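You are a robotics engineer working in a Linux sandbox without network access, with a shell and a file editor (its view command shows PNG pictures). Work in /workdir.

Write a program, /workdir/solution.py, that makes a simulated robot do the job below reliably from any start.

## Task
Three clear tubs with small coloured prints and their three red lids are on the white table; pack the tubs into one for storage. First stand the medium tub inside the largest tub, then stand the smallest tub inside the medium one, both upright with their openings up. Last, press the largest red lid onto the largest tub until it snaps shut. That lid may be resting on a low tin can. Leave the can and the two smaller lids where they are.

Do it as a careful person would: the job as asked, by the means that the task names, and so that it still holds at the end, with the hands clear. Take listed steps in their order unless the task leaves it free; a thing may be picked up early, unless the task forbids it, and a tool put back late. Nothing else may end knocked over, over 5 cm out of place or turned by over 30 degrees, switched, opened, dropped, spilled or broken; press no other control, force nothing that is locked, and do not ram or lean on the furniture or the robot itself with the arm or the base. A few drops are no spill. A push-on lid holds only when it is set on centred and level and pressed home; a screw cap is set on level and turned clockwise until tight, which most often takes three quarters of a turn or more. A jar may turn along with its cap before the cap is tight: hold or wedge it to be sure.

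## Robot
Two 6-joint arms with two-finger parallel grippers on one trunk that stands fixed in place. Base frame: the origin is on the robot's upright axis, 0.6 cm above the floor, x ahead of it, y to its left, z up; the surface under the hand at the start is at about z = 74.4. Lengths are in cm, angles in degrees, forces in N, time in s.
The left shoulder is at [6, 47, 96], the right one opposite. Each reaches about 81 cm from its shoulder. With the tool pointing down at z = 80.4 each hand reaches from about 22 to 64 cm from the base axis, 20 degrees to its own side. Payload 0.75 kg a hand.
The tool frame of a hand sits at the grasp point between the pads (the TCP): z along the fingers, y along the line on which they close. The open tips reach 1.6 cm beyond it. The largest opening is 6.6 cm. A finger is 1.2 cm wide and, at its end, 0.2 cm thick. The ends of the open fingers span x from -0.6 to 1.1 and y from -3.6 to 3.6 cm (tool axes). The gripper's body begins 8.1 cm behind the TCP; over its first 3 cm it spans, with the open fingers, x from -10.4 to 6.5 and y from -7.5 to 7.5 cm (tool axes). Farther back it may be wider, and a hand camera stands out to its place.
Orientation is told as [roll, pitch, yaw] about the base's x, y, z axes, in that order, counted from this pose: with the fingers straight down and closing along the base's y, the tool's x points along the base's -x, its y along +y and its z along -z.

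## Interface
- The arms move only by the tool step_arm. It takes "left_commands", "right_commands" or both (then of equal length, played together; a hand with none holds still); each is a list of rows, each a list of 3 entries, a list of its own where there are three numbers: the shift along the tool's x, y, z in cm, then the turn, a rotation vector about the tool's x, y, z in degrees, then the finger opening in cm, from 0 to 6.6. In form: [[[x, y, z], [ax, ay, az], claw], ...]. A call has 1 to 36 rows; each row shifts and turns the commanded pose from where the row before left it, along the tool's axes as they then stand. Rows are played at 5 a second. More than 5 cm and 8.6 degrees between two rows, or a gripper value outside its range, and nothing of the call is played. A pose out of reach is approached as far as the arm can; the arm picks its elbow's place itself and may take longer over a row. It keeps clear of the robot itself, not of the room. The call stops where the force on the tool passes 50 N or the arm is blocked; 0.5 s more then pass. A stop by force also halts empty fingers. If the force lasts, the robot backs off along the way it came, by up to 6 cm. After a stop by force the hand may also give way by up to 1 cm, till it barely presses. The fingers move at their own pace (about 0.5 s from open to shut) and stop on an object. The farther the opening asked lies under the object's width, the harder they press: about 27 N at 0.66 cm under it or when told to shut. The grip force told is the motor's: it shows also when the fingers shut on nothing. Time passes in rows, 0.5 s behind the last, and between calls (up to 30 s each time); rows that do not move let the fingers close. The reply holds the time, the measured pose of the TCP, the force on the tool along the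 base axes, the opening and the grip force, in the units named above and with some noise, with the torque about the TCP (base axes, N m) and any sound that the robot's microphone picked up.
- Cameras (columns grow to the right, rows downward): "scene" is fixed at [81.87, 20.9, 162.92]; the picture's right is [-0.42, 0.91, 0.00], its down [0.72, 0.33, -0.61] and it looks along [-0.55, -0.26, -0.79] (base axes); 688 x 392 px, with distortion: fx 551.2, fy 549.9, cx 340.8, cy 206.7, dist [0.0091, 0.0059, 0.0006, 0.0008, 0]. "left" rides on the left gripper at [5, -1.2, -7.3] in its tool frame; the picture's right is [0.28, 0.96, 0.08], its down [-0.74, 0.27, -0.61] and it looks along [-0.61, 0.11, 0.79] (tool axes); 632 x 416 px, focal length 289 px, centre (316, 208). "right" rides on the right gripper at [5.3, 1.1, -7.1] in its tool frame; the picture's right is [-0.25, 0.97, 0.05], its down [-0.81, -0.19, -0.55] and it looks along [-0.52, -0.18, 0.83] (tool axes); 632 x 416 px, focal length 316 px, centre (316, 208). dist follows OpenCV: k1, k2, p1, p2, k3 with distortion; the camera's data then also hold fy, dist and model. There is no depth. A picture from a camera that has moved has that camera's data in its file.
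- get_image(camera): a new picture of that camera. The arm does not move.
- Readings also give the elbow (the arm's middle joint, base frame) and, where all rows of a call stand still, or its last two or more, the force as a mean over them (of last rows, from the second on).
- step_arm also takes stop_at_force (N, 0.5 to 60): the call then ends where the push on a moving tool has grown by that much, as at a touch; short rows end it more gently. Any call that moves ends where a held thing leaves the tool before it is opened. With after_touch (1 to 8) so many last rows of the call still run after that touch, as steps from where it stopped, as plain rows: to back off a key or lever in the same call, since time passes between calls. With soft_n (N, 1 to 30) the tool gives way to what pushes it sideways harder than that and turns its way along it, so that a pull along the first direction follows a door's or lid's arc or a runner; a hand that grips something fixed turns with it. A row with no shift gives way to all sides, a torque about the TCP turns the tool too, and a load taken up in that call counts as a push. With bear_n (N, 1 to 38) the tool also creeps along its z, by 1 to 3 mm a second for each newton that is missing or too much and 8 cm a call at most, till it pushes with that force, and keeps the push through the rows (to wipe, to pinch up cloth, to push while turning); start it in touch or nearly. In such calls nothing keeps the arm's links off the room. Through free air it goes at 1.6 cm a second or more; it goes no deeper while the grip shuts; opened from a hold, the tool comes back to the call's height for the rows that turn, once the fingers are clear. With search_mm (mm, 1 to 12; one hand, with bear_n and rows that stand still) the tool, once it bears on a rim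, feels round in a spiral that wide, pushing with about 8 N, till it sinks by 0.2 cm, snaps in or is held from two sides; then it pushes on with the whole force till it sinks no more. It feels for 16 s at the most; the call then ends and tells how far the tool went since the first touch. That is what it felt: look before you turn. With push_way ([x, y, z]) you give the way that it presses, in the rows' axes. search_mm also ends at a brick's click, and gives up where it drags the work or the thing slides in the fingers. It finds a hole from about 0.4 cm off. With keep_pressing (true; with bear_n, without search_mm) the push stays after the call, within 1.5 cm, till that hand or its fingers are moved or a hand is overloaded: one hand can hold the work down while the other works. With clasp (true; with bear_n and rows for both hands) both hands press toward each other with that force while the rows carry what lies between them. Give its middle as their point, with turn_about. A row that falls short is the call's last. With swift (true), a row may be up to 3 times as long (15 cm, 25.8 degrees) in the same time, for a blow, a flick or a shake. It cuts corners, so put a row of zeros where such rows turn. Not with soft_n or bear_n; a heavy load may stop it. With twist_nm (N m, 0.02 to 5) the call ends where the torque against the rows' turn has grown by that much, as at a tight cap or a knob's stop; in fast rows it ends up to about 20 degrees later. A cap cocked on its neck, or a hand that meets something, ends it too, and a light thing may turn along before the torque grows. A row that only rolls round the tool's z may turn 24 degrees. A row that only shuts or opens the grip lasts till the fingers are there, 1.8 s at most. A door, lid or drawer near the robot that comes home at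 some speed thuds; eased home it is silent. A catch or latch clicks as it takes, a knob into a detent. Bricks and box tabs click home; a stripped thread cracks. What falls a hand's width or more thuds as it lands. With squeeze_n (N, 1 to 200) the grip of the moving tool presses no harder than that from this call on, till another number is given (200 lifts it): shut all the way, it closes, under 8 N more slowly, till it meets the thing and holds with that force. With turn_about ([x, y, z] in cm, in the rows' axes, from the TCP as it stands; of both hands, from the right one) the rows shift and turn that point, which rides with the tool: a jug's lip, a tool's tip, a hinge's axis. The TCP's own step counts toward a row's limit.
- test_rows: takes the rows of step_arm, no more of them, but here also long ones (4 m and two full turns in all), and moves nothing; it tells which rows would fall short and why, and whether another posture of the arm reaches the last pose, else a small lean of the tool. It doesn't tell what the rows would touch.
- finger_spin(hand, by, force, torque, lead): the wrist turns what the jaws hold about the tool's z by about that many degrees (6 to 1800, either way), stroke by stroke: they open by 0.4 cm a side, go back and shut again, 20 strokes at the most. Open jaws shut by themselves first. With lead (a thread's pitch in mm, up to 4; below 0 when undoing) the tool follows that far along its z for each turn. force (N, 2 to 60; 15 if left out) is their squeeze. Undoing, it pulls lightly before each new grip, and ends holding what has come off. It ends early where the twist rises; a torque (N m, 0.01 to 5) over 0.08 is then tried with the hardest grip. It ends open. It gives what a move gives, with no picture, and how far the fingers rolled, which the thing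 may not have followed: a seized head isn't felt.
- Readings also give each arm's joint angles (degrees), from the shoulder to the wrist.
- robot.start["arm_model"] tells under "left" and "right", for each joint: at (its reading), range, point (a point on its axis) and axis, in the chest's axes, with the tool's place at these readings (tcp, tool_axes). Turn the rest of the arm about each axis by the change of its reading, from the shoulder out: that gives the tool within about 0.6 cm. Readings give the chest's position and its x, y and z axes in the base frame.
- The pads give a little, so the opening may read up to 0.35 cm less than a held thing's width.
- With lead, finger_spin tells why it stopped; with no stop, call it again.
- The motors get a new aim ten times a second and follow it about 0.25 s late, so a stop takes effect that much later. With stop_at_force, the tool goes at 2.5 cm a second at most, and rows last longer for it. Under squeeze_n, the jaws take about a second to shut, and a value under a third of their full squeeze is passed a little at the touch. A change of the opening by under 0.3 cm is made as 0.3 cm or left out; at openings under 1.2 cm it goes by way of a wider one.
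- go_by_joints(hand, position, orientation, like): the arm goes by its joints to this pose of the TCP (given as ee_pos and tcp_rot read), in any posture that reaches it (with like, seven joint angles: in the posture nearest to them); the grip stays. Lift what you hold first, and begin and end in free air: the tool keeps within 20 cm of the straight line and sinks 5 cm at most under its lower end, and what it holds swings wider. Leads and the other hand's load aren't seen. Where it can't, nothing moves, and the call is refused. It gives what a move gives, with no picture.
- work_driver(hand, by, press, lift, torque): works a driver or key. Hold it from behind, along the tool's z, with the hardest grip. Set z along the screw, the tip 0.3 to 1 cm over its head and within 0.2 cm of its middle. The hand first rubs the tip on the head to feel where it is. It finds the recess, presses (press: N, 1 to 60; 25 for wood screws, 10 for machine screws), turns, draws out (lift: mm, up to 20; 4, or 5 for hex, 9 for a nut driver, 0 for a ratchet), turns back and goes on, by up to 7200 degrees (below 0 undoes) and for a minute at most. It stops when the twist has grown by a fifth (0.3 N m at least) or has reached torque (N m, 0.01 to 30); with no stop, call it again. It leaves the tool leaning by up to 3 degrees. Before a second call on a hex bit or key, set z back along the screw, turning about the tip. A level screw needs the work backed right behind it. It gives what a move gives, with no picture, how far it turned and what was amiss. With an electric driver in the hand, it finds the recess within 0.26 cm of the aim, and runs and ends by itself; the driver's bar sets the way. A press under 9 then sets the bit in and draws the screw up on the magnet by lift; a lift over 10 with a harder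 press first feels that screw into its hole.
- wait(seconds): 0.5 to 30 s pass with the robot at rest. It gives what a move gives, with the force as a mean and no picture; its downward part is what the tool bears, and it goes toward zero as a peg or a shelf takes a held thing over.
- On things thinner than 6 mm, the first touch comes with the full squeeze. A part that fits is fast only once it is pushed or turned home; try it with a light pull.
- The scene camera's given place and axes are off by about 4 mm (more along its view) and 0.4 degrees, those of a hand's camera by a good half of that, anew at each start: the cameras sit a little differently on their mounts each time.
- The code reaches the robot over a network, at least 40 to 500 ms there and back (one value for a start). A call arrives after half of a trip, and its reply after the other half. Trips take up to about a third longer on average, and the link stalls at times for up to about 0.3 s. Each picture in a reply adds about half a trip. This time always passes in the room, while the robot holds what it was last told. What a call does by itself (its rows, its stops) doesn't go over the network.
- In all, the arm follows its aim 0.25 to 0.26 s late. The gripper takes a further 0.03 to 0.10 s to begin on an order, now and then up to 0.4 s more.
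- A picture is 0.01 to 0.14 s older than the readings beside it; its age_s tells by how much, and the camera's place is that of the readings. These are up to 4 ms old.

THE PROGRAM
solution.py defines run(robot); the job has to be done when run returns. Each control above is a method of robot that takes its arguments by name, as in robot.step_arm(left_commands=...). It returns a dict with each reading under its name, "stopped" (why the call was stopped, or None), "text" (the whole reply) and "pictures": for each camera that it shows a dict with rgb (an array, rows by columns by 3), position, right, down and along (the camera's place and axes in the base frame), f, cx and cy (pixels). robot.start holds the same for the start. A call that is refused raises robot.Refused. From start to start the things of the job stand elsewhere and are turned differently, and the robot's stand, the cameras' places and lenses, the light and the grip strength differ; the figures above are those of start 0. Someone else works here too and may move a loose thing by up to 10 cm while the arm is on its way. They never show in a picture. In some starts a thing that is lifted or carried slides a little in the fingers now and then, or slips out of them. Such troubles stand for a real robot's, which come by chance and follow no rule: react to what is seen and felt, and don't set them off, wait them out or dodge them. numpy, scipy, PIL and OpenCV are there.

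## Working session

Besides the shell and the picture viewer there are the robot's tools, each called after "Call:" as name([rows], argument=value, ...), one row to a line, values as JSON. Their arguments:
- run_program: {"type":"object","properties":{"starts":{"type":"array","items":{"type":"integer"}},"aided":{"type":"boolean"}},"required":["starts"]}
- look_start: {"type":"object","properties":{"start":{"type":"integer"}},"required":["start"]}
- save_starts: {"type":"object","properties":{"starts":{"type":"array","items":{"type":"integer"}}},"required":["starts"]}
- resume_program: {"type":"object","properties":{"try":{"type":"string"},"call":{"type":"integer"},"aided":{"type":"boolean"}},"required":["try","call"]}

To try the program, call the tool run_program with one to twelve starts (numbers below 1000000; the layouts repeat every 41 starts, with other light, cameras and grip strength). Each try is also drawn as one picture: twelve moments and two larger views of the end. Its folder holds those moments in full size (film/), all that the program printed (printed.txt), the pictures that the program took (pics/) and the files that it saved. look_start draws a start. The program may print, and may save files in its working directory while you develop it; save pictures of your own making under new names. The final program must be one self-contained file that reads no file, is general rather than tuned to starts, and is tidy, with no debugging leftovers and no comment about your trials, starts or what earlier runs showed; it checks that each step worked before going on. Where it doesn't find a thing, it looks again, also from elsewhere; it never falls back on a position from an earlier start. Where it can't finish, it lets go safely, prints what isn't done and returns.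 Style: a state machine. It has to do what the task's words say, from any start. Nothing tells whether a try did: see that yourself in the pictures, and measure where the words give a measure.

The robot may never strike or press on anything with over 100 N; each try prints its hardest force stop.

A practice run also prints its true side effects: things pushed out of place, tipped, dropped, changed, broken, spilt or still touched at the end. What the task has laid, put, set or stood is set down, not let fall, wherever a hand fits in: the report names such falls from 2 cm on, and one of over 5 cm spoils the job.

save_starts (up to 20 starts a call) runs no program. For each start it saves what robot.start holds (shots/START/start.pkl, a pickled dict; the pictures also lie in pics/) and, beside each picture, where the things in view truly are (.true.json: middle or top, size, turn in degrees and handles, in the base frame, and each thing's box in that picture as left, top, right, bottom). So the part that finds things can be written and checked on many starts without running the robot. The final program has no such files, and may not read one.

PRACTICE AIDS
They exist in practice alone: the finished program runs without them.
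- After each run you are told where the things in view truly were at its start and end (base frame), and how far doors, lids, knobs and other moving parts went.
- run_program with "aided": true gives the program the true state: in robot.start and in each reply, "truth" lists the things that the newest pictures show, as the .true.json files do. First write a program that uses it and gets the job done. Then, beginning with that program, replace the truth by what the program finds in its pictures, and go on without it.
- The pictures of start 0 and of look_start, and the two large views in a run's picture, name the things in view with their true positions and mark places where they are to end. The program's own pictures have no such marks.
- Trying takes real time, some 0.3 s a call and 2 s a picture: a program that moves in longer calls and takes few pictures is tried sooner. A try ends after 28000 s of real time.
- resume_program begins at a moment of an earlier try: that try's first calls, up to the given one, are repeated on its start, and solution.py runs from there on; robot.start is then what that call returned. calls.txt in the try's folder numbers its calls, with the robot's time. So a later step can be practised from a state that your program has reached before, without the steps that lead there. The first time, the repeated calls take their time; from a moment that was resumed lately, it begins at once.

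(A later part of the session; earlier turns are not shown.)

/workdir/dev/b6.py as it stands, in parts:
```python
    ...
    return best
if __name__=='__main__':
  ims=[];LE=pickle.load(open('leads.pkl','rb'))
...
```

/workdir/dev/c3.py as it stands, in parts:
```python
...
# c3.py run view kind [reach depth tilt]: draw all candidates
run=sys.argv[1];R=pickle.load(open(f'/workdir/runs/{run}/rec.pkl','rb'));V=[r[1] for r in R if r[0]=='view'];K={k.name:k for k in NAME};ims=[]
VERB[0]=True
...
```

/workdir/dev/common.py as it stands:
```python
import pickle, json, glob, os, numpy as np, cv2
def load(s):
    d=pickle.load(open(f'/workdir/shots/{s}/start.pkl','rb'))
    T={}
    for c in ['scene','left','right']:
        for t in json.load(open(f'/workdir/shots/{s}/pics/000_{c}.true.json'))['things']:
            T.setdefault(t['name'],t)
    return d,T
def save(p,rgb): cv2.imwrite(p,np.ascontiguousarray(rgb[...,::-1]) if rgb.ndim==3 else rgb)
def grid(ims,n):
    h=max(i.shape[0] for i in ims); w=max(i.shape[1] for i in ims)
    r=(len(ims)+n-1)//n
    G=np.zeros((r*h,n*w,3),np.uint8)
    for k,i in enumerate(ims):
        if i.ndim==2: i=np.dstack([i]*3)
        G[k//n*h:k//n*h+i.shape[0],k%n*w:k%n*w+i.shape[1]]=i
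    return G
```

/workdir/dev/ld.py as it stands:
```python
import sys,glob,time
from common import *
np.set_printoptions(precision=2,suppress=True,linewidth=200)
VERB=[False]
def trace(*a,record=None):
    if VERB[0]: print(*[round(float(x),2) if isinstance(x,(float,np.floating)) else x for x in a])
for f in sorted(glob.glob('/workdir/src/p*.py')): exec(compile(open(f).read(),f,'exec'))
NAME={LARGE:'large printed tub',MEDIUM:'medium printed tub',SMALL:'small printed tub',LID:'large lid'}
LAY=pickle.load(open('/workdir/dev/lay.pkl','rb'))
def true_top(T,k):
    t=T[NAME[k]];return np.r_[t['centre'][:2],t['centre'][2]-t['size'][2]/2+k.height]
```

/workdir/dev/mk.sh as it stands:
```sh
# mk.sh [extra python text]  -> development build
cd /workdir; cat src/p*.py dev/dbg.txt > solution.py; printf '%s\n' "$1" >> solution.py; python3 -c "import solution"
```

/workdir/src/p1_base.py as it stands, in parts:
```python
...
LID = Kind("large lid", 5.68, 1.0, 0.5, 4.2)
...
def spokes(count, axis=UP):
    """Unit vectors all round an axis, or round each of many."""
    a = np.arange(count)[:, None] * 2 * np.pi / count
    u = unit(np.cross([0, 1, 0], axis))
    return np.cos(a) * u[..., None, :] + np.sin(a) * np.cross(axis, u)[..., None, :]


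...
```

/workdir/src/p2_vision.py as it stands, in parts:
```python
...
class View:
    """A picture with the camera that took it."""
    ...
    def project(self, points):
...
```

Call:
run_program(starts=[0,1,3,5,10,12], aided=true)

```text
start 0: the program ran to its end; ended at 236 s after 144 calls; force stops 0; side effects: none; picture: runs/014_start0/film.png
truly, at the start (base frame, cm): medium printed tub middle [53.4, -27.1, 77.1], turned -178.0 degrees; tub large top [52.1, -9.4, 74.6], turned 138.0 degrees; small printed tub middle [35.5, -19.8, 76.5], turned -49.0 degrees; tub medium top [53.4, -27.1, 74.6], turned -178.0 degrees; large printed tub middle [52.1, -9.4, 77.7], turned 138.0 degrees; large lid middle [40.4, 25.3, 78.3], turned -70.0 degrees; small lid middle [67.0, -14.1, 74.8], turned -123.0 degrees; porridge oats box middle [61.4, -49.8, 85.6], turned -40.0 degrees; medium lid middle [69.3, -33.7, 74.8], turned -102.0 degrees
truly, at the end (base frame, cm): medium printed tub middle [52.1, -9.6, 77.4], turned -156.0 degrees; tub large top [52.1, -9.4, 74.6], turned 138.0 degrees; small printed tub middle [52.0, -9.0, 77.1], turned -74.0 degrees; tub medium top [52.1, -9.6, 74.9], turned -156.0 degrees; large printed tub middle [52.1, -9.4, 77.7], turned 138.0 degrees; porridge oats box middle [61.4, -49.8, 85.6], turned -40.0 degrees; kitchen scale middle [30.5, 69.0, 75.2], turned -85.0 degrees; can of tuna middle [40.4, 25.3, 76.2], turned -70.0 degrees
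truly, parts that move: kitchen scale tare button slides from 0 (shut) to 2 (open) mm: -0 at the start, -0 to -0 on the way, -0 at the end
lay_lid: a pose is beyond the right arm
lay_lid: the right arm stopped in row 9 (right hand): the held thing left the tool; the commanded pose is now the measured one
grasp: the right arm stopped in row 3 (right hand): the held thing left the tool; the commanded pose is now the measured one
grasp: the fingers missed the rim of the large lid
Not done: the large lid is not snapped on

start 1: the program ran to its end; ended at 185 s after 102 calls; force stops 0; side effects: none; picture: runs/014_start1/film.png
truly, at the start (base frame, cm): medium printed tub middle [66.1, -26.4, 77.9], turned 66.0 degrees; small printed tub middle [42.1, -13.6, 77.3], turned 126.0 degrees; tub medium top [66.1, -26.4, 75.4], turned 66.0 degrees; large printed tub middle [57.5, -0.7, 78.5], turned 13.0 degrees; large lid middle [46.9, 24.2, 79.0], turned -131.0 degrees; can of tuna middle [46.9, 24.2, 77.0], turned -131.0 degrees; porridge oats box middle [56.4, -56.6, 85.1], turned 63.0 degrees; funnel middle [65.3, 27.6, 81.3], turned 160.0 degrees
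truly, at the end (base frame, cm): medium printed tub middle [57.8, -0.1, 78.2], turned 136.0 degrees; tub large top [57.6, -0.4, 75.4], turned 12.0 degrees; small printed tub middle [58.2, -0.6, 77.9], turned 87.0 degrees; large printed tub middle [57.6, -0.4, 78.5], turned 12.0 degrees; kitchen scale middle [32.1, 61.4, 76.0], turned -93.0 degrees; porridge oats box middle [56.4, -56.6, 85.1], turned 63.0 degrees; can of tuna middle [46.9, 24.2, 77.0], turned -131.0 degrees
Done: the tubs are nested and the lid is snapped on.

start 3: the program ran to its end; ended at 200 s after 138 calls; force stops 1, the hardest at 54 N; side effects: none; picture: runs/014_start3/film.png
truly, at the start (base frame, cm): medium printed tub middle [44.9, -3.7, 76.8], turned 106.0 degrees; tub large top [41.2, 16.0, 74.3], turned 72.0 degrees; small printed tub middle [24.6, -9.4, 76.2], turned -6.0 degrees; tub medium top [44.9, -3.7, 74.3], turned 106.0 degrees; large printed tub middle [41.2, 16.0, 77.4], turned 72.0 degrees; large lid middle [39.6, 32.8, 78.0], turned -114.0 degrees; can of tuna middle [39.6, 32.8, 75.9], turned -114.0 degrees; small lid middle [57.5, 3.6, 74.5], turned -140.0 degrees; medium lid middle [60.3, -12.6, 74.5], turned -122.0 degrees
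truly, at the end (base frame, cm): medium printed tub middle [42.5, 16.7, 77.1], turned 123.0 degrees; large printed tub middle [42.3, 16.8, 77.4], turned 74.0 degrees; kitchen scale tare button middle [22.9, 62.4, 75.9], slid to -0.0 (shut 0.0, open 0.2); can of tuna middle [39.6, 32.8, 75.9], turned -114.0 degrees; kitchen scale middle [28.9, 70.7, 74.9], turned -69.0 degrees; large lid middle [42.3, 16.8, 80.7], turned -131.0 degrees
truly, parts that move: kitchen scale tare button slides from 0 (shut) to 2 (open) mm: -0 at the start, -0 to -0 on the way, -0 at the end
grasp: the left arm stopped in row 10 (left hand): the held thing left the tool; the commanded pose is now the measured one
grasp: the fingers do not get down over the medium tub
press: the left arm stopped in row 2 (left hand): the force on the tool passed its limit at 54 N (the readings are from after the stop); the commanded pose is now the measured one
grasp: the fingers missed the rim of the large lid
Not done: the large lid is not snapped on

start 5: the program ran to its end; ended at 397 s after 217 calls; force stops 0; side effects: none; picture: runs/014_start5/film.png
truly, at the start (base frame, cm): medium printed tub middle [16.3, -66.5, 78.6], turned 100.0 degrees; tub large top [50.7, -51.4, 76.1], turned 43.0 degrees; small printed tub middle [27.5, -34.4, 78.0], turned 103.0 degrees; tub medium top [16.3, -66.5, 76.1], turned 100.0 degrees; large printed tub middle [50.7, -51.4, 79.2], turned 43.0 degrees; porridge oats box middle [-9.8, -77.3, 86.5], turned -124.0 degrees; washing-up liquid pump middle [34.5, -62.0, 93.7], slid to -0.0 (shut 0.0, open 1.3); large lid middle [52.6, -22.6, 79.7], turned -121.0 degrees; medium lid middle [34.2, -79.9, 76.2], turned -120.0 degrees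; washing-up liquid middle [35.5, -61.4, 83.1], turned -58.0 degrees; kitchen scale tare button middle [61.5, 14.8, 77.7], slid to -0.0 (shut 0.0, open 0.2)
truly, at the end (base frame, cm): medium printed tub middle [50.0, -53.1, 78.9], turned -86.0 degrees; tub large top [50.1, -52.9, 76.1], turned 44.0 degrees; small printed tub middle [50.3, -53.6, 78.6], turned 115.0 degrees; tub medium top [50.0, -53.1, 76.4], turned -86.0 degrees; large printed tub middle [50.1, -52.9, 79.2], turned 44.0 degrees; washing-up liquid pump middle [34.5, -62.0, 93.7], slid to -0.0 (shut 0.0, open 1.3); washing-up liquid middle [35.5, -61.4, 83.1], turned -58.0 degrees; large lid middle [55.7, -59.6, 80.2], turned -117.0 degrees; small lid middle [49.0, -68.6, 76.2], turned -114.0 degrees; can of tuna middle [52.6, -22.6, 77.7], turned -121.0 degrees
truly, parts that move: washing-up liquid pump slides from 0 (shut) to 13 (open) mm: -0 at the start, -0 to -0 on the way, -0 at the end; kitchen scale tare button slides from 0 (shut) to 2 (open) mm: -0 at the start, -0 to -0 on the way, -0 at the end
inspect: the small tub is not seen inside the large tub
press: the large lid is not seen where it was
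search: the large lid is nowhere to be seen
search: the large lid is nowhere to be seen
Not done: the large lid is not snapped on

start 10: the program ran to its end; ended at 322 s after 155 calls; force stops 1, the hardest at 50 N; side effects: tub large was pushed out of place; picture: runs/014_start10/film.png
truly, at the start (base frame, cm): medium printed tub middle [47.4, -16.1, 77.4], turned 112.0 degrees; tub large top [44.8, -2.1, 74.9], turned -22.0 degrees; small printed tub middle [24.3, 10.6, 76.8], turned -106.0 degrees; tub medium top [47.4, -16.1, 74.9], turned 112.0 degrees; large printed tub middle [44.8, -2.1, 78.0], turned -22.0 degrees; large lid middle [40.1, 18.7, 78.6], turned -88.0 degrees; can of tuna middle [40.1, 18.7, 76.5], turned -88.0 degrees; medium lid middle [61.6, -15.4, 75.1], turned -72.0 degrees; small lid middle [63.2, 2.6, 75.1], turned -37.0 degrees; porridge oats box middle [62.1, -35.4, 85.0], turned 36.0 degrees; kitchen roll middle [73.7, -5.4, 86.1], turned -32.0 degrees
truly, at the end (base frame, cm): medium printed tub middle [48.8, 7.2, 77.7], turned 122.0 degrees; tub large top [48.6, 6.7, 74.9], turned -22.0 degrees; small printed tub middle [48.8, 7.7, 77.4], turned -167.0 degrees; tub medium top [48.8, 7.2, 75.2], turned 122.0 degrees; large printed tub middle [48.6, 6.7, 78.0], turned -22.0 degrees; kitchen scale tare button middle [34.9, 58.3, 76.5], slid to -0.0 (shut 0.0, open 0.2); kitchen scale middle [41.6, 66.0, 75.5], turned -73.0 degrees; porridge oats box middle [62.1, -35.4, 85.0], turned 36.0 degrees; can of tuna middle [40.2, 18.7, 76.5], turned -88.0 degrees
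truly, parts that move: kitchen scale tare button slides from 0 (shut) to 2 (open) mm: -0 at the start, -0 to -0 on the way, -0 at the end
press: the right arm stopped in row 2 (right hand): the force on the tool passed its limit at 50 N (the readings are from after the stop); the commanded pose is now the measured one
grasp: the fingers missed the rim of the large lid
approach: the large lid is not seen where it was
grasp: the right arm stopped in row 7 (right hand): the held thing left the tool; the commanded pose is now the measured one
Not done: the large lid is not snapped on

start 12: the program ran to its end; ended at 395 s after 233 calls; force stops 2, the hardest at 50 N; side effects: none; picture: runs/014_start12/film.png
truly, at the start (base frame, cm): medium printed tub middle [54.7, -23.2, 77.9], turned -121.0 degrees; tub large top [61.1, 13.5, 75.4], turned 61.0 degrees; small printed tub middle [39.8, 5.0, 77.3], turned 44.0 degrees; tub medium top [54.7, -23.2, 75.4], turned -121.0 degrees; large printed tub middle [61.1, 13.5, 78.5], turned 61.0 degrees; porridge oats box middle [64.2, -55.0, 85.4], turned -76.0 degrees; large lid middle [39.1, 25.1, 79.1], turned -98.0 degrees
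truly, at the end (base frame, cm): medium printed tub middle [62.6, 14.8, 78.2], turned -29.0 degrees; tub large top [62.6, 14.6, 75.4], turned 59.0 degrees; small printed tub middle [62.7, 15.5, 77.9], turned 111.0 degrees; tub medium top [62.6, 14.8, 75.7], turned -29.0 degrees; large printed tub middle [62.6, 14.6, 78.5], turned 59.0 degrees; kitchen scale middle [28.6, 63.8, 76.0], turned -110.0 degrees; can of tuna middle [39.1, 25.1, 77.0], turned -98.0 degrees; porridge oats box middle [64.2, -55.0, 85.4], turned -76.0 degrees
truly, parts that move: kitchen scale tare button slides from 0 (shut) to 2 (open) mm: -0 at the start, -0 to -0 on the way, -0 at the end; microwave door turns from 0 (shut) to 100 (open) degrees: 0 at the start, 0 to 0 on the way, 0 at the end
press: the left arm stopped in row 2 (left hand): the force on the tool passed its limit at 50 N (the readings are from after the stop); the commanded pose is now the measured one
press: the left arm stopped in row 2 (left hand): the force on the tool passed its limit at 50 N (the readings are from after the stop); the commanded pose is now the measured one
lay_lid: the large tub is not seen where it was
plan: no hand can bring the large lid to the large tub
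Not done: the large lid is not snapped on
```

```bash
cd /workdir; for s in 1 3 12; do echo == $s; awk '/saw large lid/{n++} n>=1' runs/014_start$s/trace.txt | grep -E "SETB|option|grip 0|held|saw large tub|  down|hooked|lowered|LAID|  press|AFTER|STATE lay" | sed -E 's/(  press [0-9]+ \[[^]]*\] \[[^]]*\]).* ([0-9])$/\1 \2/' | cut -c1-140 | head -36; done
```

```text
== 1
  grip 0.0 [43.65 29.87 80.28] w 0.71 33.2
  held (([-0.19, -0.07, -0.1 ]), ([ 0.08, -0.53,  0.06])) | true [46.6, 24.2] 85.4 tilt 0
  held (([ 0.02, -0.16, -0.7 ]), ([ 0.86, -6.1 ,  1.08])) | true [52.3, -8.6] 85.1 tilt 1
  saw large tub [57.05 -0.18 81.5 ] [0.57 2.11] | true [57.5, -0.6] 81.8 tilt 0
STATE lay_lid 127.8
  held (([ 0.04, -0.15, -0.71]), ([ 0.77, -6.11,  1.01])) | true [52.4, -7.9] 83.5 tilt 3
  saw large tub [57.24 -0.01 81.49] [1.97 1.99] | true [57.5, -0.6] 81.8 tilt 0
  held (([ 0.  , -0.21, -0.74]), ([ 0.66, -6.17,  0.93])) | true [54.2, -5.2] 83.6 tilt 2
  saw large tub [57.46 -0.04 81.74] [1.83 2.17] | true [57.5, -0.6] 81.8 tilt 0
  held (([ 0.25, -0.24, -1.02]), ([ -0.01, -10.1 ,   1.12])) | true [56.5, -1.6] 83.0 tilt 6
  down None | true [57.5, -0.6] 81.8 tilt 0
  held (([ 0.27, -0.22, -1.06]), ([ -0.02, -10.48,   1.2 ])) | true [57.2, -0.5] 83.2 tilt 5
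  hooked None | true [57.5, -0.5] 81.8 tilt 0
  held (([ 0.26, -0.26, -1.14]), ([ -1.45, -11.29,   0.32])) | true [57.4, -0.2] 83.1 tilt 6
  lowered None | true [57.5, -0.4] 81.8 tilt 0
  LAID | true [57.6, -0.4] 82.5 tilt 0 | true [57.6, -0.4] 81.8 tilt 0
  press 6 [ 0.01  0.   -0.05] [-1.   2.4 14. ] 0
  press 10 [-0.04  0.01 -0.47] [ 18.8 -15.5  19.3] 1
  pressed | true [57.6, -0.5] 82.1 tilt 0 | true [57.6, -0.5] 81.8 tilt 0
  AFTER [-0.01 -0.12 -0.28] [-0.05  0.06  0.  ] 1
== 3
  grip 0.0 [41.25 37.75 79.59] w 0.81 33.3
  held (([0.08, 0.04, 0.07]), ([-0.87, -0.26,  0.01])) | true [39.4, 33.0] 83.9 tilt 1
  held (([0.07, 0.03, 0.07]), ([-0.54, -0.22,  0.  ])) | true [36.9, 8.4] 84.6 tilt 2
  saw large tub [41.62 15.99 80.85] [-1.82 -0.87] | true [41.7, 16.0] 80.7 tilt 0
STATE lay_lid 137.9
  held (([0.1 , 0.04, 0.06]), ([-0.98, -0.14,  0.01])) | true [37.3, 9.0] 83.7 tilt 2
  saw large tub [41.63 15.94 80.82] [-1.92 -0.8 ] | true [41.7, 16.0] 80.7 tilt 0
  held (([0.09, 0.04, 0.06]), ([-0.95, -0.1 ,  0.01])) | true [38.4, 11.2] 83.6 tilt 2
  saw large tub [41.71 15.94 80.74] [-1.81 -1.02] | true [41.7, 16.0] 80.7 tilt 0
  held (([ 0.09,  0.03, -0.02]), ([-1.02,  0.71,  0.01])) | true [40.7, 15.2] 82.1 tilt 8
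  down None | true [41.7, 16.0] 80.7 tilt 0
  held (([ 0.09,  0.08, -0.16]), ([-0.9 ,  2.24,  0.05])) | true [41.5, 16.3] 82.2 tilt 7
  hooked None | true [41.7, 16.4] 80.7 tilt 0
  held (([ 0.04,  0.09, -0.17]), ([-0.74,  2.26,  0.05])) | true [41.8, 16.7] 82.0 tilt 3
  lowered None | true [41.7, 16.4] 80.7 tilt 0
  LAID | true [41.8, 16.7] 81.7 tilt 2 | true [41.7, 16.4] 80.7 tilt 0
  press 6 [ 0.02 -0.01 -0.02] [ 2.7 -1.  15.1] 0
  press 10 [ 0.04 -0.03 -0.03] [ 8.2 -4.7 21.4] 0
  press 14 [ 0.04 -0.03 -0.03] [ 5.2 -4.5 23.7] 0
  press 18 [ 0.05 -0.04 -0.04] [ 4.2 -3.3 27.6] 0
  press 22 [ 0.09 -0.04 -0.05] [ 9.8 -5.6 35.1] 0
  press 26 [ 0.07 -0.04 -0.05] [ 1.3  2.6 37.7] 0
  press 30 [ 0.06 -0.04 -0.05] [-3.1  4.8 39.4] 0
SETBACK press the left arm stopped in row 2 (left hand): the force on the tool passed its limit at 54 N (the readings are from after the sto
  option left 0.64 0 [0.27 5.68 1.1 ] [-46.48  46.64   6.69   0.     0.    -3.52] [41.96 16.38 81.54]
  grip 0.0 [38.05 13.16 82.6 ] w 0.0 24.5
SETBACK grasp the fingers missed the rim of the large lid
== 12
  grip 0.0 [44.55 25.82 80.78] w 0.7 21.8
  held (([-0.2 ,  0.04, -0.11]), ([-0.56,  1.97,  0.3 ])) | true [39.1, 24.9] 85.9 tilt 1
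  held (([-0.18,  0.03,  0.09]), ([-0.43,  0.04,  0.2 ])) | true [56.9, 5.6] 84.9 tilt 2
  saw large tub [62.73 13.17 81.31] [2.09 2.71] | true [61.1, 13.3] 81.8 tilt 0
STATE lay_lid 136.5
  held (([-0.22,  0.05, -0.06]), ([-0.82,  1.62,  0.42])) | true [58.7, 6.6] 83.6 tilt 7
  saw large tub [62.63 13.49 81.64] [1.23 4.85] | true [61.1, 13.3] 81.8 tilt 0
  held (([-0.2 ,  0.05,  0.06]), ([ 2.51,  0.25, -1.1 ])) | true [60.2, 9.5] 84.0 tilt 7
  saw large tub [61.76 13.13 81.82] [0.16 5.16] | true [61.1, 13.3] 81.8 tilt 0
  held (([-0.23,  0.09, -0.14]), ([ 0.59,  2.24, -0.22])) | true [61.2, 12.8] 82.9 tilt 0
  down None | true [61.1, 13.3] 81.8 tilt 0
  held (([-0.23,  0.09, -0.16]), ([ 0.62,  2.47, -0.23])) | true [62.0, 14.0] 83.1 tilt 1
  hooked None | true [61.1, 13.3] 81.8 tilt 0
  held (([-0.22,  0.08, -0.18]), ([-0.54,  2.66,  0.32])) | true [62.6, 14.1] 83.4 tilt 10
  lowered None | true [61.0, 13.5] 81.8 tilt 0
  LAID | true [62.2, 13.6] 82.8 tilt 3 | true [60.8, 13.1] 81.8 tilt 0
  press 6 [ 0.1  -0.06 -0.1 ] [12.  -6.9 15.8] 0
  press 10 [ 0.11 -0.07 -0.11] [ 5.4 -4.9 19. ] 0
  press 14 [ 0.12 -0.07 -0.15] [15.1 -8.7 25. ] 0
  press 18 [ 0.09 -0.04 -0.16] [-16.8  10.6  25.2] 0
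SETBACK press the left arm stopped in row 2 (left hand): the force on the tool passed its limit at 50 N (the readings are from after the sto
  option left 1.37 25 [ 0.53 -5.68  1.15] [-28.69  55.99   6.7    0.   -25.    18.69] [62.01 13.56 82.62]
  grip 0.0 [63.51 18.51 84.28] w 0.7 22.2
  held (([ 0.17,  0.03, -0.55]), ([-0.79,  4.39,  0.56])) | true [62.4, 13.5] 86.0 tilt 9
  held (([ 0.18,  0.02, -0.41]), ([-1.38,  3.12,  0.76])) | true [57.9, 6.2] 85.5 tilt 4
  saw large tub [60.69 11.49 80.73] [-1.04 -7.85] | true [60.8, 12.9] 81.8 tilt 0
STATE lay_lid 196.4
  held (([ 0.27, -0.02, -0.18]), ([-0.94,  0.48,  0.45])) | true [56.8, 4.6] 83.2 tilt 4
  saw large tub [60.   11.07 80.69] [-3.23 -8.37] | true [60.8, 12.9] 81.8 tilt 0
  held (([ 0.24,  0.  , -0.21]), ([-1.65,  0.9 ,  0.81])) | true [57.5, 6.5] 83.6 tilt 3
  saw large tub [60.56 11.38 80.76] [-2.85 -8.19] | true [60.8, 12.9] 81.8 tilt 0
  held (([-0.01,  0.03,  0.01]), ([-2.84,  0.18,  1.42])) | true [60.3, 10.7] 82.9 tilt 0
  down None | true [60.8, 12.9] 81.8 tilt 0
  held (([-0.02,  0.02, -0.03]), ([-3.43,  0.55,  1.74])) | true [61.0, 11.9] 83.0 tilt 1
  hooked None | true [60.8, 12.9] 81.8 tilt 0
  held (([-0.06,  0.03,  0.01]), ([-2.95,  0.38,  1.48])) | true [61.9, 12.5] 83.5 tilt 8
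```

```bash
cd /workdir/dev; cat > c4.py <<'EOF'
from ld import *
# c4.py run first last [scale cols]: recorded results (green), guesses (cyan) on enhanced views
def enh(v):
    gr=v.rgb.astype(np.float32);p=np.percentile(gr,90);return np.clip((gr-cv2.medianBlur(v.rgb,21))*2.5*200/p+gr*160/p,0,255).astype(np.uint8)
def dots(i,v,k,d,col,sc=1):
    for p in v.project(d[0]+spokes(48,d[1])*(6 if k is LID else k.radius)): cv2.circle(i,tuple(np.clip((p+.5)*sc-.5,-99,9999).round().astype(int).tolist()),1,col,-1)
def recs(run):
    R=pickle.load(open(f'/workdir/runs/{run}/rec.pkl','rb'));V=[]
    for r in R:
        if r[0]=='view': v=View.__new__(View);v.__dict__.update(r[1]);V.append(v)
    return R,V
K={k.name:k for k in NAME}
if __name__=='__main__':
  ims=[];sc=float(sys.argv[1]);cols=int(sys.argv[2])
  for a in sys.argv[3:]:
    run,ns=a.split(':');R,V=recs(run)
    for n in [x for p in ns.split(',') for x in range(int(p.split('-')[0]),int(p.split('-')[-1])+1)]:
        v=V[n];i=cv2.resize(enh(v),None,fx=sc,fy=sc,interpolation=cv2.INTER_AREA)
        for r in R:
            if r[0]=='see' and r[1]==n: dots(i,v,K[r[2]],r[6] or r[3],(0,200,0) if r[6] else (255,160,0),sc)
        cv2.putText(i,f'{run[4:]}:{n}',(4,i.shape[0]-6),0,.5,(0,255,0));ims.append(i)
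  save('t.png',grid(ims,cols))
EOF
for s in 0 1 3 5 10 12; do echo -n "$s: "; grep -E "STATE|  view" ../runs/014_start$s/trace.txt | awk '{printf "%s ", $2}' | sed 's/plan //g;s/approach/A/g;s/grasp/G/g;s/carry/C/g;s/survey/S/g;s/recover/REC/g'; echo; done
```

```text
0: 0 1 begin S 2 3 A 4 5 6 G 7 C 8 nest 9 10 11 12 inspect 13 A 14 15 16 G 17 C 18 nest 19 20 21 22 inspect 23 A 24 25 26 G 27 C 28 put_down A 29 30 31 G 32 C 33 lay_lid REC 34 A 35 36 37 G 38 C 39 lay_lid 40 REC S 41 A 42 43 44 G REC A 45 46 47 G give_up finish 
1: 0 1 begin S 2 3 A 4 5 6 G 7 C 8 nest 9 10 11 12 inspect 13 A 14 15 16 G 17 C 18 nest 19 20 21 22 inspect 23 A 24 25 26 G 27 C 28 lay_lid 29 30 31 32 33 34 press 35 36 37 finish 
3: 0 1 begin S 2 3 A 4 5 6 G REC S 7 A 8 9 10 G REC A 11 12 13 G 14 C 15 nest 16 17 18 19 inspect 20 A 21 22 23 G 24 C 25 nest 26 27 28 29 inspect 30 A 31 32 33 G 34 C 35 lay_lid 36 37 38 39 40 41 press 42 REC A 43 44 45 G give_up finish 
5: 0 1 begin S 2 3 A 4 5 6 G 7 C 8 nest 9 10 11 12 inspect 13 A 14 15 16 G 17 C 18 nest 19 20 21 22 inspect 23 REC S 24 A 25 26 27 G 28 C 29 nest 30 31 32 33 inspect 34 A 35 36 37 G 38 C 39 lay_lid 40 41 42 43 44 45 press 46 REC S 47 search 48 49 50 51 52 53 54 55 56 57 58 59 60 61 62 63 REC S 64 search 65 66 67 68 69 70 71 72 73 74 75 76 77 78 79 80 give_up finish 
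10: 0 1 begin S 2 3 A 4 5 6 G 7 C 8 nest 9 10 11 12 inspect 13 A 14 15 16 G 17 C 18 nest 19 20 21 22 inspect 23 A 24 25 26 G 27 C 28 lay_lid 29 30 31 32 33 34 press 35 REC A 36 37 38 G REC A 39 REC S 40 search 41 42 43 44 45 46 47 48 A 49 50 51 G give_up finish 
12: 0 1 begin S 2 3 A 4 5 6 G 7 C 8 put_down A 9 10 11 G 12 C 13 nest 14 15 16 17 inspect 18 A 19 20 21 G 22 C 23 nest 24 25 26 27 inspect 28 A 29 30 31 G 32 C 33 lay_lid 34 35 36 37 38 39 press 40 REC A 41 42 43 G 44 C 45 lay_lid 46 47 48 49 50 51 press 52 REC A 53 54 55 G 56 C 57 lay_lid 58 59 REC 60 S 61 search 62 63 64 65 66 67 68 69 70 71 72 73 74 75 76 77 give_up finish 
```

```bash
cd /workdir/dev; python3 c4.py 0.75 4 014_start1:28,30,33 014_start12:33,35,45,47 014_start0:33,39,40 014_start5:39,41,44,46 014_start10:30,33; cd ..; for s in 0 5 10; do echo == $s; awk '/saw large lid/{n++} n>=1' runs/014_start$s/trace.txt | grep -E "SETB|option|grip 0|held|saw large tub|lowered|LAID|AFTER" | cut -c1-125 | head -19; done
```

```text
== 0
  grip 0.0 [36.27 28.88 79.87] w 0.76 27.1
  held (([ 0.32,  0.09, -0.27]), ([-0.21,  3.02,  0.08])) | true [40.2, 25.0] 85.2 tilt 4
  held (([ 0.3 ,  0.08, -0.31]), ([-0.59,  3.25,  0.1 ])) | true [33.1, 0.0] 85.2 tilt 1
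  option right 0.26 10 [0.65 5.68 1.11] [ 53.8   51.49   0.39  -0.   -10.     6.2 ] [51.94 -9.25 82.11]
  grip 0.0 [38.54 -1.83 76.66] w 0.8 26.7
  held (([-0.25, -0.04, -0.11]), ([-0.78, -1.68,  0.17])) | true [33.3, 0.3] 84.6 tilt 0
  held (([-0.25, -0.04, -0.17]), ([-1.22, -2.34,  0.28])) | true [46.1, -2.3] 84.8 tilt 2
  saw large tub [51.73 -8.37 80.01] [5.24 7.68] | true [52.1, -9.4] 81.0 tilt 0
SETBACK lay_lid a pose is beyond the right arm
  held (([-0.21, -0.08, -0.17]), ([-1.11, -2.23,  0.25])) | true [33.5, 0.3] 84.9 tilt 3
  option right 0.36 10 [0.65 5.68 1.11] [ 53.8   51.92   0.27  -0.   -10.     6.2 ] [51.73 -8.37 80.81]
  grip 0.0 [38.54 -1.76 76.67] w 0.82 26.6
  held (([-0.39, -0.03, -0.1 ]), ([-1.51, -1.86,  0.32])) | true [33.7, 0.8] 84.8 tilt 0
  held (([-0.34, -0.08, -0.22]), ([-1.36, -3.04,  0.34])) | true [46.1, -1.5] 84.7 tilt 3
  saw large tub [52.52 -8.92 78.97] [1.73 5.51] | true [52.1, -9.4] 81.0 tilt 0
  held (([-0.47, -0.06, -0.15]), ([-0.89, -2.51,  0.22])) | true [47.3, -2.2] 82.0 tilt 1
  saw large tub [53.12 -9.41 78.67] [2.36 1.36] | true [52.1, -9.4] 81.0 tilt 0
  TEXT stopped in row 9 (right hand): the held thing left the tool; the commanded pose is now the measured one
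SETBACK lay_lid the right arm stopped in row 9 (right hand): the held thing left the tool; the commanded pose is now the meas
== 5
  grip 0.0 [ 49.18 -18.4   81.26] w 0.71 33.0
  held (([-0.28,  0.01, -0.07]), ([0.31, 0.39, 0.  ])) | true [52.8, -22.5] 86.1 tilt 1
  held (([-0.38, -0.03, -0.09]), ([1.56, 0.61, 0.02])) | true [53.3, -62.0] 87.2 tilt 7
  saw large tub [ 49.83 -53.18  81.89] [1.82 2.92] | true [50.0, -52.9] 82.5 tilt 0
  held (([-0.36,  0.01, -0.02]), ([1.31, 0.01, 0.02])) | true [52.3, -61.2] 85.0 tilt 9
  saw large tub [ 50.2  -52.63  81.54] [3.09 3.27] | true [50.0, -52.9] 82.5 tilt 0
  held (([-0.38,  0.02, -0.13]), ([0.49, 1.02, 0.01])) | true [51.7, -57.7] 84.5 tilt 10
  saw large tub [ 50.36 -52.24  81.48] [3.02 3.33] | true [50.0, -52.9] 82.5 tilt 0
  held (([-0.37, -0.01, -0.12]), ([2.23, 0.68, 0.05])) | true [50.7, -53.3] 83.7 tilt 2
  held (([-0.35,  0.01, -0.18]), ([2.41, 1.19, 0.06])) | true [50.1, -52.0] 83.6 tilt 2
  held (([-0.35, -0.04, -0.15]), ([2.19, 0.95, 0.05])) | true [50.1, -51.3] 84.0 tilt 10
  lowered None | true [50.0, -52.4] 82.8 tilt 5
  LAID | true [50.3, -51.7] 88.1 tilt 15 | true [50.2, -52.9] 82.5 tilt 0
SETBACK press the large lid is not seen where it was
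SETBACK search the large lid is nowhere to be seen
SETBACK search the large lid is nowhere to be seen
== 10
  grip 0.0 [45.34 20.17 80.77] w 0.7 26.8
  held (([-0.39,  0.07, -0.12]), ([-1.26,  2.54,  0.49])) | true [40.2, 18.6] 84.4 tilt 1
  held (([-0.38,  0.07,  0.04]), ([-1.74,  1.05,  0.61])) | true [38.4, -6.8] 83.5 tilt 4
  saw large tub [44.02 -4.53 81.13] [ 3.63 -1.27] | true [44.8, -2.1] 81.3 tilt 0
  held (([-0.38,  0.07, -0.11]), ([-1.81,  2.49,  0.68])) | true [38.2, -8.8] 83.1 tilt 7
  saw large tub [44.17 -4.66 80.96] [ 4.06 -3.25] | true [44.8, -2.1] 81.3 tilt 0
  held (([-0.4 ,  0.1 , -0.12]), ([-1.4 ,  2.58,  0.54])) | true [40.6, -7.1] 82.9 tilt 7
  saw large tub [44.35 -4.28 80.91] [ 4.36 -3.73] | true [45.0, -1.7] 81.3 tilt 0
  held (([-0.53,  0.11,  0.01]), ([ 4.36,  0.95, -1.22])) | true [43.8, -3.7] 82.8 tilt 8
  held (([-0.49,  0.1 , -0.04]), ([ 5.49,  1.17, -1.47])) | true [44.8, -2.8] 83.1 tilt 12
  held None | true [45.6, -2.2] 84.2 tilt 29
  lowered None | true [45.8, -1.9] 81.3 tilt 0
  LAID | true [45.3, -3.7] 82.3 tilt 4 | true [46.7, -1.7] 81.3 tilt 0
SETBACK press the right arm stopped in row 2 (right hand): the force on the tool passed its limit at 50 N (the readings are f
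  option right 0.27 10 [0.65 5.68 1.11] [ 42.35  54.87   7.01   0.   -10.    -2.35] [44.73 -3.96 81.71]
  grip 0.0 [49.59 -8.58 83.62] w 0.0 21.4
SETBACK grasp the fingers missed the rim of the large lid
  option right 0.24 10 [0.65 5.68 1.11] [ 41.53  54.98   7.08   0.   -10.    -1.53] [44.73 -3.96 81.71]
SETBACK approach the large lid is not seen where it was
```

View /workdir/dev/t.png

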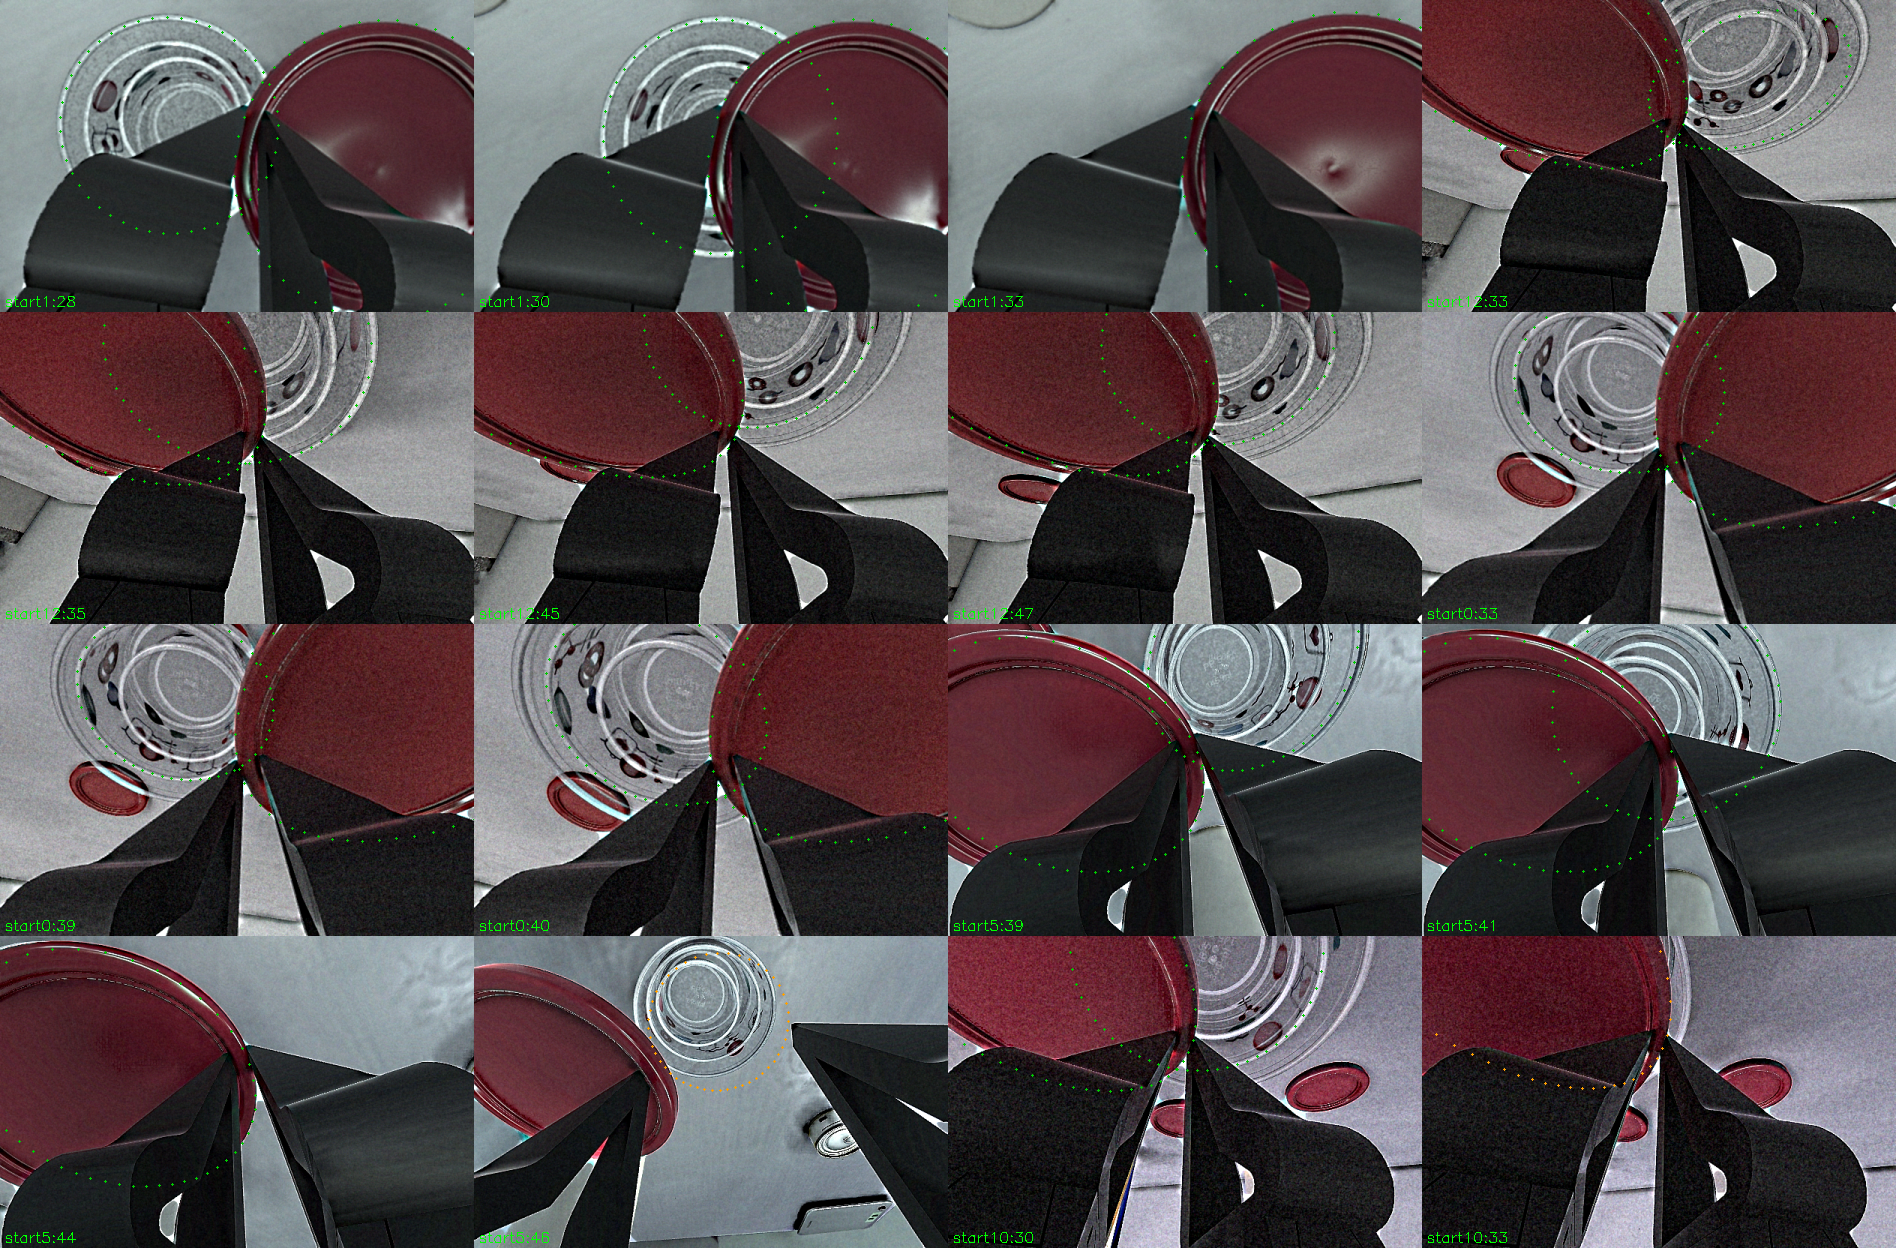

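```bash
cd /workdir; grep -E "STATE (grasp|carry|lay_lid|press)" runs/014_start5/trace.txt | tail -4; awk '$2>168 && $2<215' runs/014_start5/calls.txt | awk '{printf "%s:%s:%s ", $1,$2,substr($4,1,1)}'; echo; awk '/saw large lid/{n++} n>=3' runs/014_start5/trace.txt | head -8 | cut -c1-220; grep option runs/014_start5/trace.txt
sh dev/mk.sh '
def mini(robot, side):
    h = Hand.__new__(Hand); h.link = Link(robot); h.side = side; h.shoulder = np.array([6, 47 if side == "left" else -47, 96.]); h.camera_shift = np.zeros(3); h.opening = 0
    h.lags = np.array([[-0.18, -2.7, -0.7, -0.1, -0.3, -0.2], [0.18, -0.1, 0.1, 0.1, 0.25, 0.2]]); h.command = h.joints + h.lags.mean(0) * h.lag_scale(h.joints); return h
def MAIN(robot):
    h = mini(robot, "right"); h.view(); trace(TRUE(LID)); h.grip(2.2); h.view(); trace(TRUE(LID)); h.glide(h.pose.moved(3 * UP), .2); h.view(); trace(TRUE(LID))
'
```

```text
STATE grasp 130.1
STATE carry 136.2
STATE lay_lid 142.6
STATE press 165.4
119:171.7:s 120:171.8:g 121:176.2:s 122:176.2:g 123:180.4:s 124:183.8:s 125:183.9:g 126:188.0:s 127:193.1:s 128:193.1:g 129:198.8:s 130:204.1:s 131:204.1:g 132:209.9:s 133:211.9:s 134:212.0:g 135:214.6:s 
  saw large lid [ 53.24 -22.46  80.47] [-0.9   3.16] | true [52.6, -22.6] 80.2 tilt 0
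STATE grasp 130.1
  move right [ 49.16 -18.39  81.26] err [0.16 0.03 0.18] lag [ 0.05 -0.09 -0.57  0.02  0.37  0.2 ] way [ 0.  1.  1. -1. -1.  1.] F [3.8 2.1 7.3] w 4.22 j4 72
  touch [ 0.16  0.03 -0.03]
  grip 0.0 [ 49.18 -18.4   81.26] w 0.71 33.0
  move right [ 48.91 -18.57  87.07] err [-0.09 -0.15 -0.24] lag [ 0.   -2.6  -1.59  0.31  1.   -0.38] way [ 0. -1. -1.  1.  1. -1.] F [-0.1 -1.  -9.3] w 0.71 j4 68
  view 38
   cand [0.18 0.22 0.06] [-0.49  0.01] score 0.95 stray 0.1 vote 0.25
  option right 0.44 0 [ 0.27 -4.68  0.65] [-66.63  27.12   5.13   0.     0.   -93.37] [ 50.4 -52.2  80.8]
  option right 0.34 0 [0.27 3.53 0.65] [21.95 24.01  3.93  0.    0.   -1.95] [ 50.67 -51.85  81.09]
  option right 4.27 -10 [-0.04 -3.53  0.66] [-3.46 33.32  4.44  0.   10.   43.46] [ 49.88 -53.06  80.82]
  option right 0.31 0 [ 0.27 -5.68  1.1 ] [33.7  50.47  3.58  0.    0.   16.3 ] [ 50.19 -53.27  83.77]
```

```bash
cd /workdir; awk '$2>129 && $2<166' runs/014_start5/calls.txt | awk '{printf "%s:%s:%s ", $1,$2,substr($4,1,1)}'; echo;  awk '/STATE inspect/{n++} n==2' runs/014_start5/trace.txt | grep -v "  move" | head -22 | cut -c1-150; awk '/STATE inspect/{n++} n==3' runs/014_start5/trace.txt | grep -v "  move" | head -12 | cut -c1-150; grep -E "berth|  low |inside" runs/014*/trace.txt | cut -c10-150
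```

```text
92:130.1:s 93:130.2:g 94:132.4:s 95:133.1:s 96:134.5:s 97:136.2:s 98:136.3:g 99:142.6:s 100:142.6:g 101:144.7:s 102:144.8:g 103:146.9:s 104:147.0:g 105:149.8:s 106:150.8:s 107:152.5:s 108:152.6:g 109:155.1:s 110:155.1:g 111:161.6:s 112:161.7:g 113:163.2:s 114:165.4:s 115:165.4:g 116:165.5:t 
STATE inspect 85.8
  view 23
   cand [-0.64 -1.24 -0.09] [ 0.64 -0.18] score 0.77 stray 0.25 vote 0.67
   found 0.76
  saw large tub [ 49.88 -53.06  82.62] [-0.03  3.  ] | true [50.1, -52.7] 82.5 tilt 0
   cand [-1.01  0.56  0.09] [-1.03  2.23] score 0.46 stray 0.7 vote 0.42
   cand [-1.97  0.26  0.38] [-1.42  0.29] score 0.26 stray 0.96 vote 0.39
   cand [-1.55 -0.39 -0.1 ] [ 2.62 -4.08] score 0.34 stray 1.25 vote 0.37
   cand [-1.52 -0.43  0.11] [ 2.5  -2.15] score 0.33 stray 0.83 vote 0.37
   cand [ 0.5  -0.08  0.1 ] [ 2.32 -0.71] score 0.28 stray 0.65 vote 0.33
   found 0.42
  inside None | true [48.3, -51.8] 90.5 tilt 1
SETBACK inspect the small tub is not seen inside the large tub
STATE recover 87.5
STATE plan 87.5
STATE survey 87.5
  route 3 [ 0. 24. 32.  0.  0.  0.]
  TEXT heard: thud
  view 24
  lead small tub [ 38.8 -54.   79.3] 1.49 | true [39.2, -53.3] 80.1 tilt 0
STATE plan 91.8
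  option right 4.27 -10 [-0.04 -3.53  0.66] [-3.46 33.32  4.44  0.   10.   43.46] [ 49.88 -53.06  80.82]
STATE inspect 120.7
  view 34
   cand [ 0.06 -0.25  0.09] [-2.02 -0.53] score 1.0 stray 0.53 vote 0.86
   found 0.97
  saw large tub [ 50.19 -53.27  82.97] [1.28 2.73] | true [50.0, -52.9] 82.5 tilt 0
   cand [ 0.27 -0.87  0.1 ] [ 1.14 -0.23] score 0.96 stray 0.33 vote 0.99
   found 0.94
  inside (([ 0.27, -0.87,  0.1 ]), (1.1611921185353231)) | true [50.3, -53.7] 80.7 tilt 0
STATE plan 122.5
  option right 0.31 0 [ 0.27 -5.68  1.1 ] [33.7  50.47  3.58  0.    0.   16.3 ] [ 50.19 -53.27  83.77]
STATE approach 122.5
  route 1 [29.39 48.76 13.58  0.    0.   20.61]
start0/trace.txt:  berth [ 0.3 -0.4  1.1] 0.15
start0/trace.txt:  low [-0.06  0.02 -0.04] None | true [52.1, -9.4] 81.0 tilt 0
start0/trace.txt:  inside (([-0.04, -0.41, -0.06]), (0.2932057615120954)) | true [52.0, -9.8] 80.1 tilt 0
start0/trace.txt:  berth [-0.2  0.6  0.5] 0.21
start0/trace.txt:  low [ 0.02 -0.07 -0.15] None | true [52.1, -9.4] 81.0 tilt 0
start0/trace.txt:  inside (([-0.25,  0.25,  0.  ]), (0.16692293039944406)) | true [51.8, -9.1] 79.2 tilt 0
start1/trace.txt:  berth [-0.2  0.5  1.2] 0.17
start1/trace.txt:  low [-0.04 -0.17 -0.33] None | true [57.5, -0.6] 81.8 tilt 0
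start1/trace.txt:  inside (([ 0.03, -0.  , -0.04]), (0.26074947524217174)) | true [57.5, -0.6] 80.9 tilt 0
start1/trace.txt:  berth [ 0.5 -0.2  0.9] 0.27
start1/trace.txt:  low [-0.07  0.11  0.13] None | true [57.5, -0.6] 81.8 tilt 0
start1/trace.txt:  inside (([ 0.55, -0.4 ,  0.09]), (1.4637724732718511)) | true [58.0, -1.0] 80.0 tilt 0
start10/trace.txt:  berth [-0.3  0.3  1.1] 0.22
start10/trace.txt:  low [ 0.04 -0.07  0.  ] None | true [44.8, -2.1] 81.3 tilt 0
start10/trace.txt:  inside (([-0.1 ,  0.12, -0.04]), (0.14891339597508454)) | true [44.7, -2.0] 80.4 tilt 0
start10/trace.txt:  berth [-0.5  0.4  0.4] 0.21
start10/trace.txt:  low [-0.01 -0.12 -0.41] None | true [44.8, -2.1] 81.3 tilt 0
start10/trace.txt:  inside (([-0.54,  0.49,  0.  ]), (0.9492424392318586)) | true [44.3, -1.5] 79.5 tilt 0
start12/trace.txt:  berth [-0.1 -0.5  1.1] 0.15
start12/trace.txt:  low [ 0.03 -0.1  -0.04] None | true [61.1, 13.5] 81.8 tilt 0
start12/trace.txt:  inside (([ 0.05, -0.38, -0.02]), (1.0163042671905127)) | true [61.0, 13.1] 80.9 tilt 0
start12/trace.txt:  berth [0.6 0.2 0.6] 0.2
start12/trace.txt:  low [-0.1  -0.05 -0.24] None | true [61.1, 13.4] 81.8 tilt 0
start12/trace.txt:  inside (([0.08, 0.42, 0.11]), (0.3340463360325809)) | true [61.1, 13.8] 80.0 tilt 0
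start3/trace.txt:  berth [ 0.4 -0.2  0.9] 0.2
start3/trace.txt:  low [ 0.01 -0.13  0.29] None | true [41.6, 16.0] 80.7 tilt 0
start3/trace.txt:  inside (([ 0.37,  0.04, -0.01]), (0.22832189086737267)) | true [42.0, 16.0] 79.8 tilt 0
start3/trace.txt:  berth [-0.3 -0.6  0.7] 0.2
start3/trace.txt:  low [ 0.19 -0.21  0.5 ] None | true [41.7, 16.0] 80.7 tilt 0
start3/trace.txt:  inside (([ 0.17, -0.63, -0.06]), (0.7669372024134173)) | true [41.8, 15.3] 78.9 tilt 0
start5/trace.txt:  berth [ 0.1 -0.4  1.1] 0.21
start5/trace.txt:  low [-0.03 -0.03  0.18] None | true [50.6, -51.5] 82.5 tilt 0
start5/trace.txt:  inside (([-0.13, -0.35, -0.02]), (1.1084762267132202)) | true [50.3, -51.8] 81.6 tilt 0
start5/trace.txt:  berth [0.2 0.6 0.2] 0.23
start5/trace.txt:  low [-0.03 -0.05 -0.09] None | true [50.5, -51.5] 82.5 tilt 0
start5/trace.txt:  inside None | true [48.3, -51.8] 90.5 tilt 1
start5/trace.txt:SETBACK inspect the small tub is not seen inside the large tub
start5/trace.txt:  berth [ 0.4 -0.5  0.3] 0.18
start5/trace.txt:  low [ 0.02  0.01 -0.09] None | true [50.1, -52.9] 82.5 tilt 0
start5/trace.txt:  inside (([ 0.27, -0.87,  0.1 ]), (1.1611921185353231)) | true [50.3, -53.7] 80.7 tilt 0
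```

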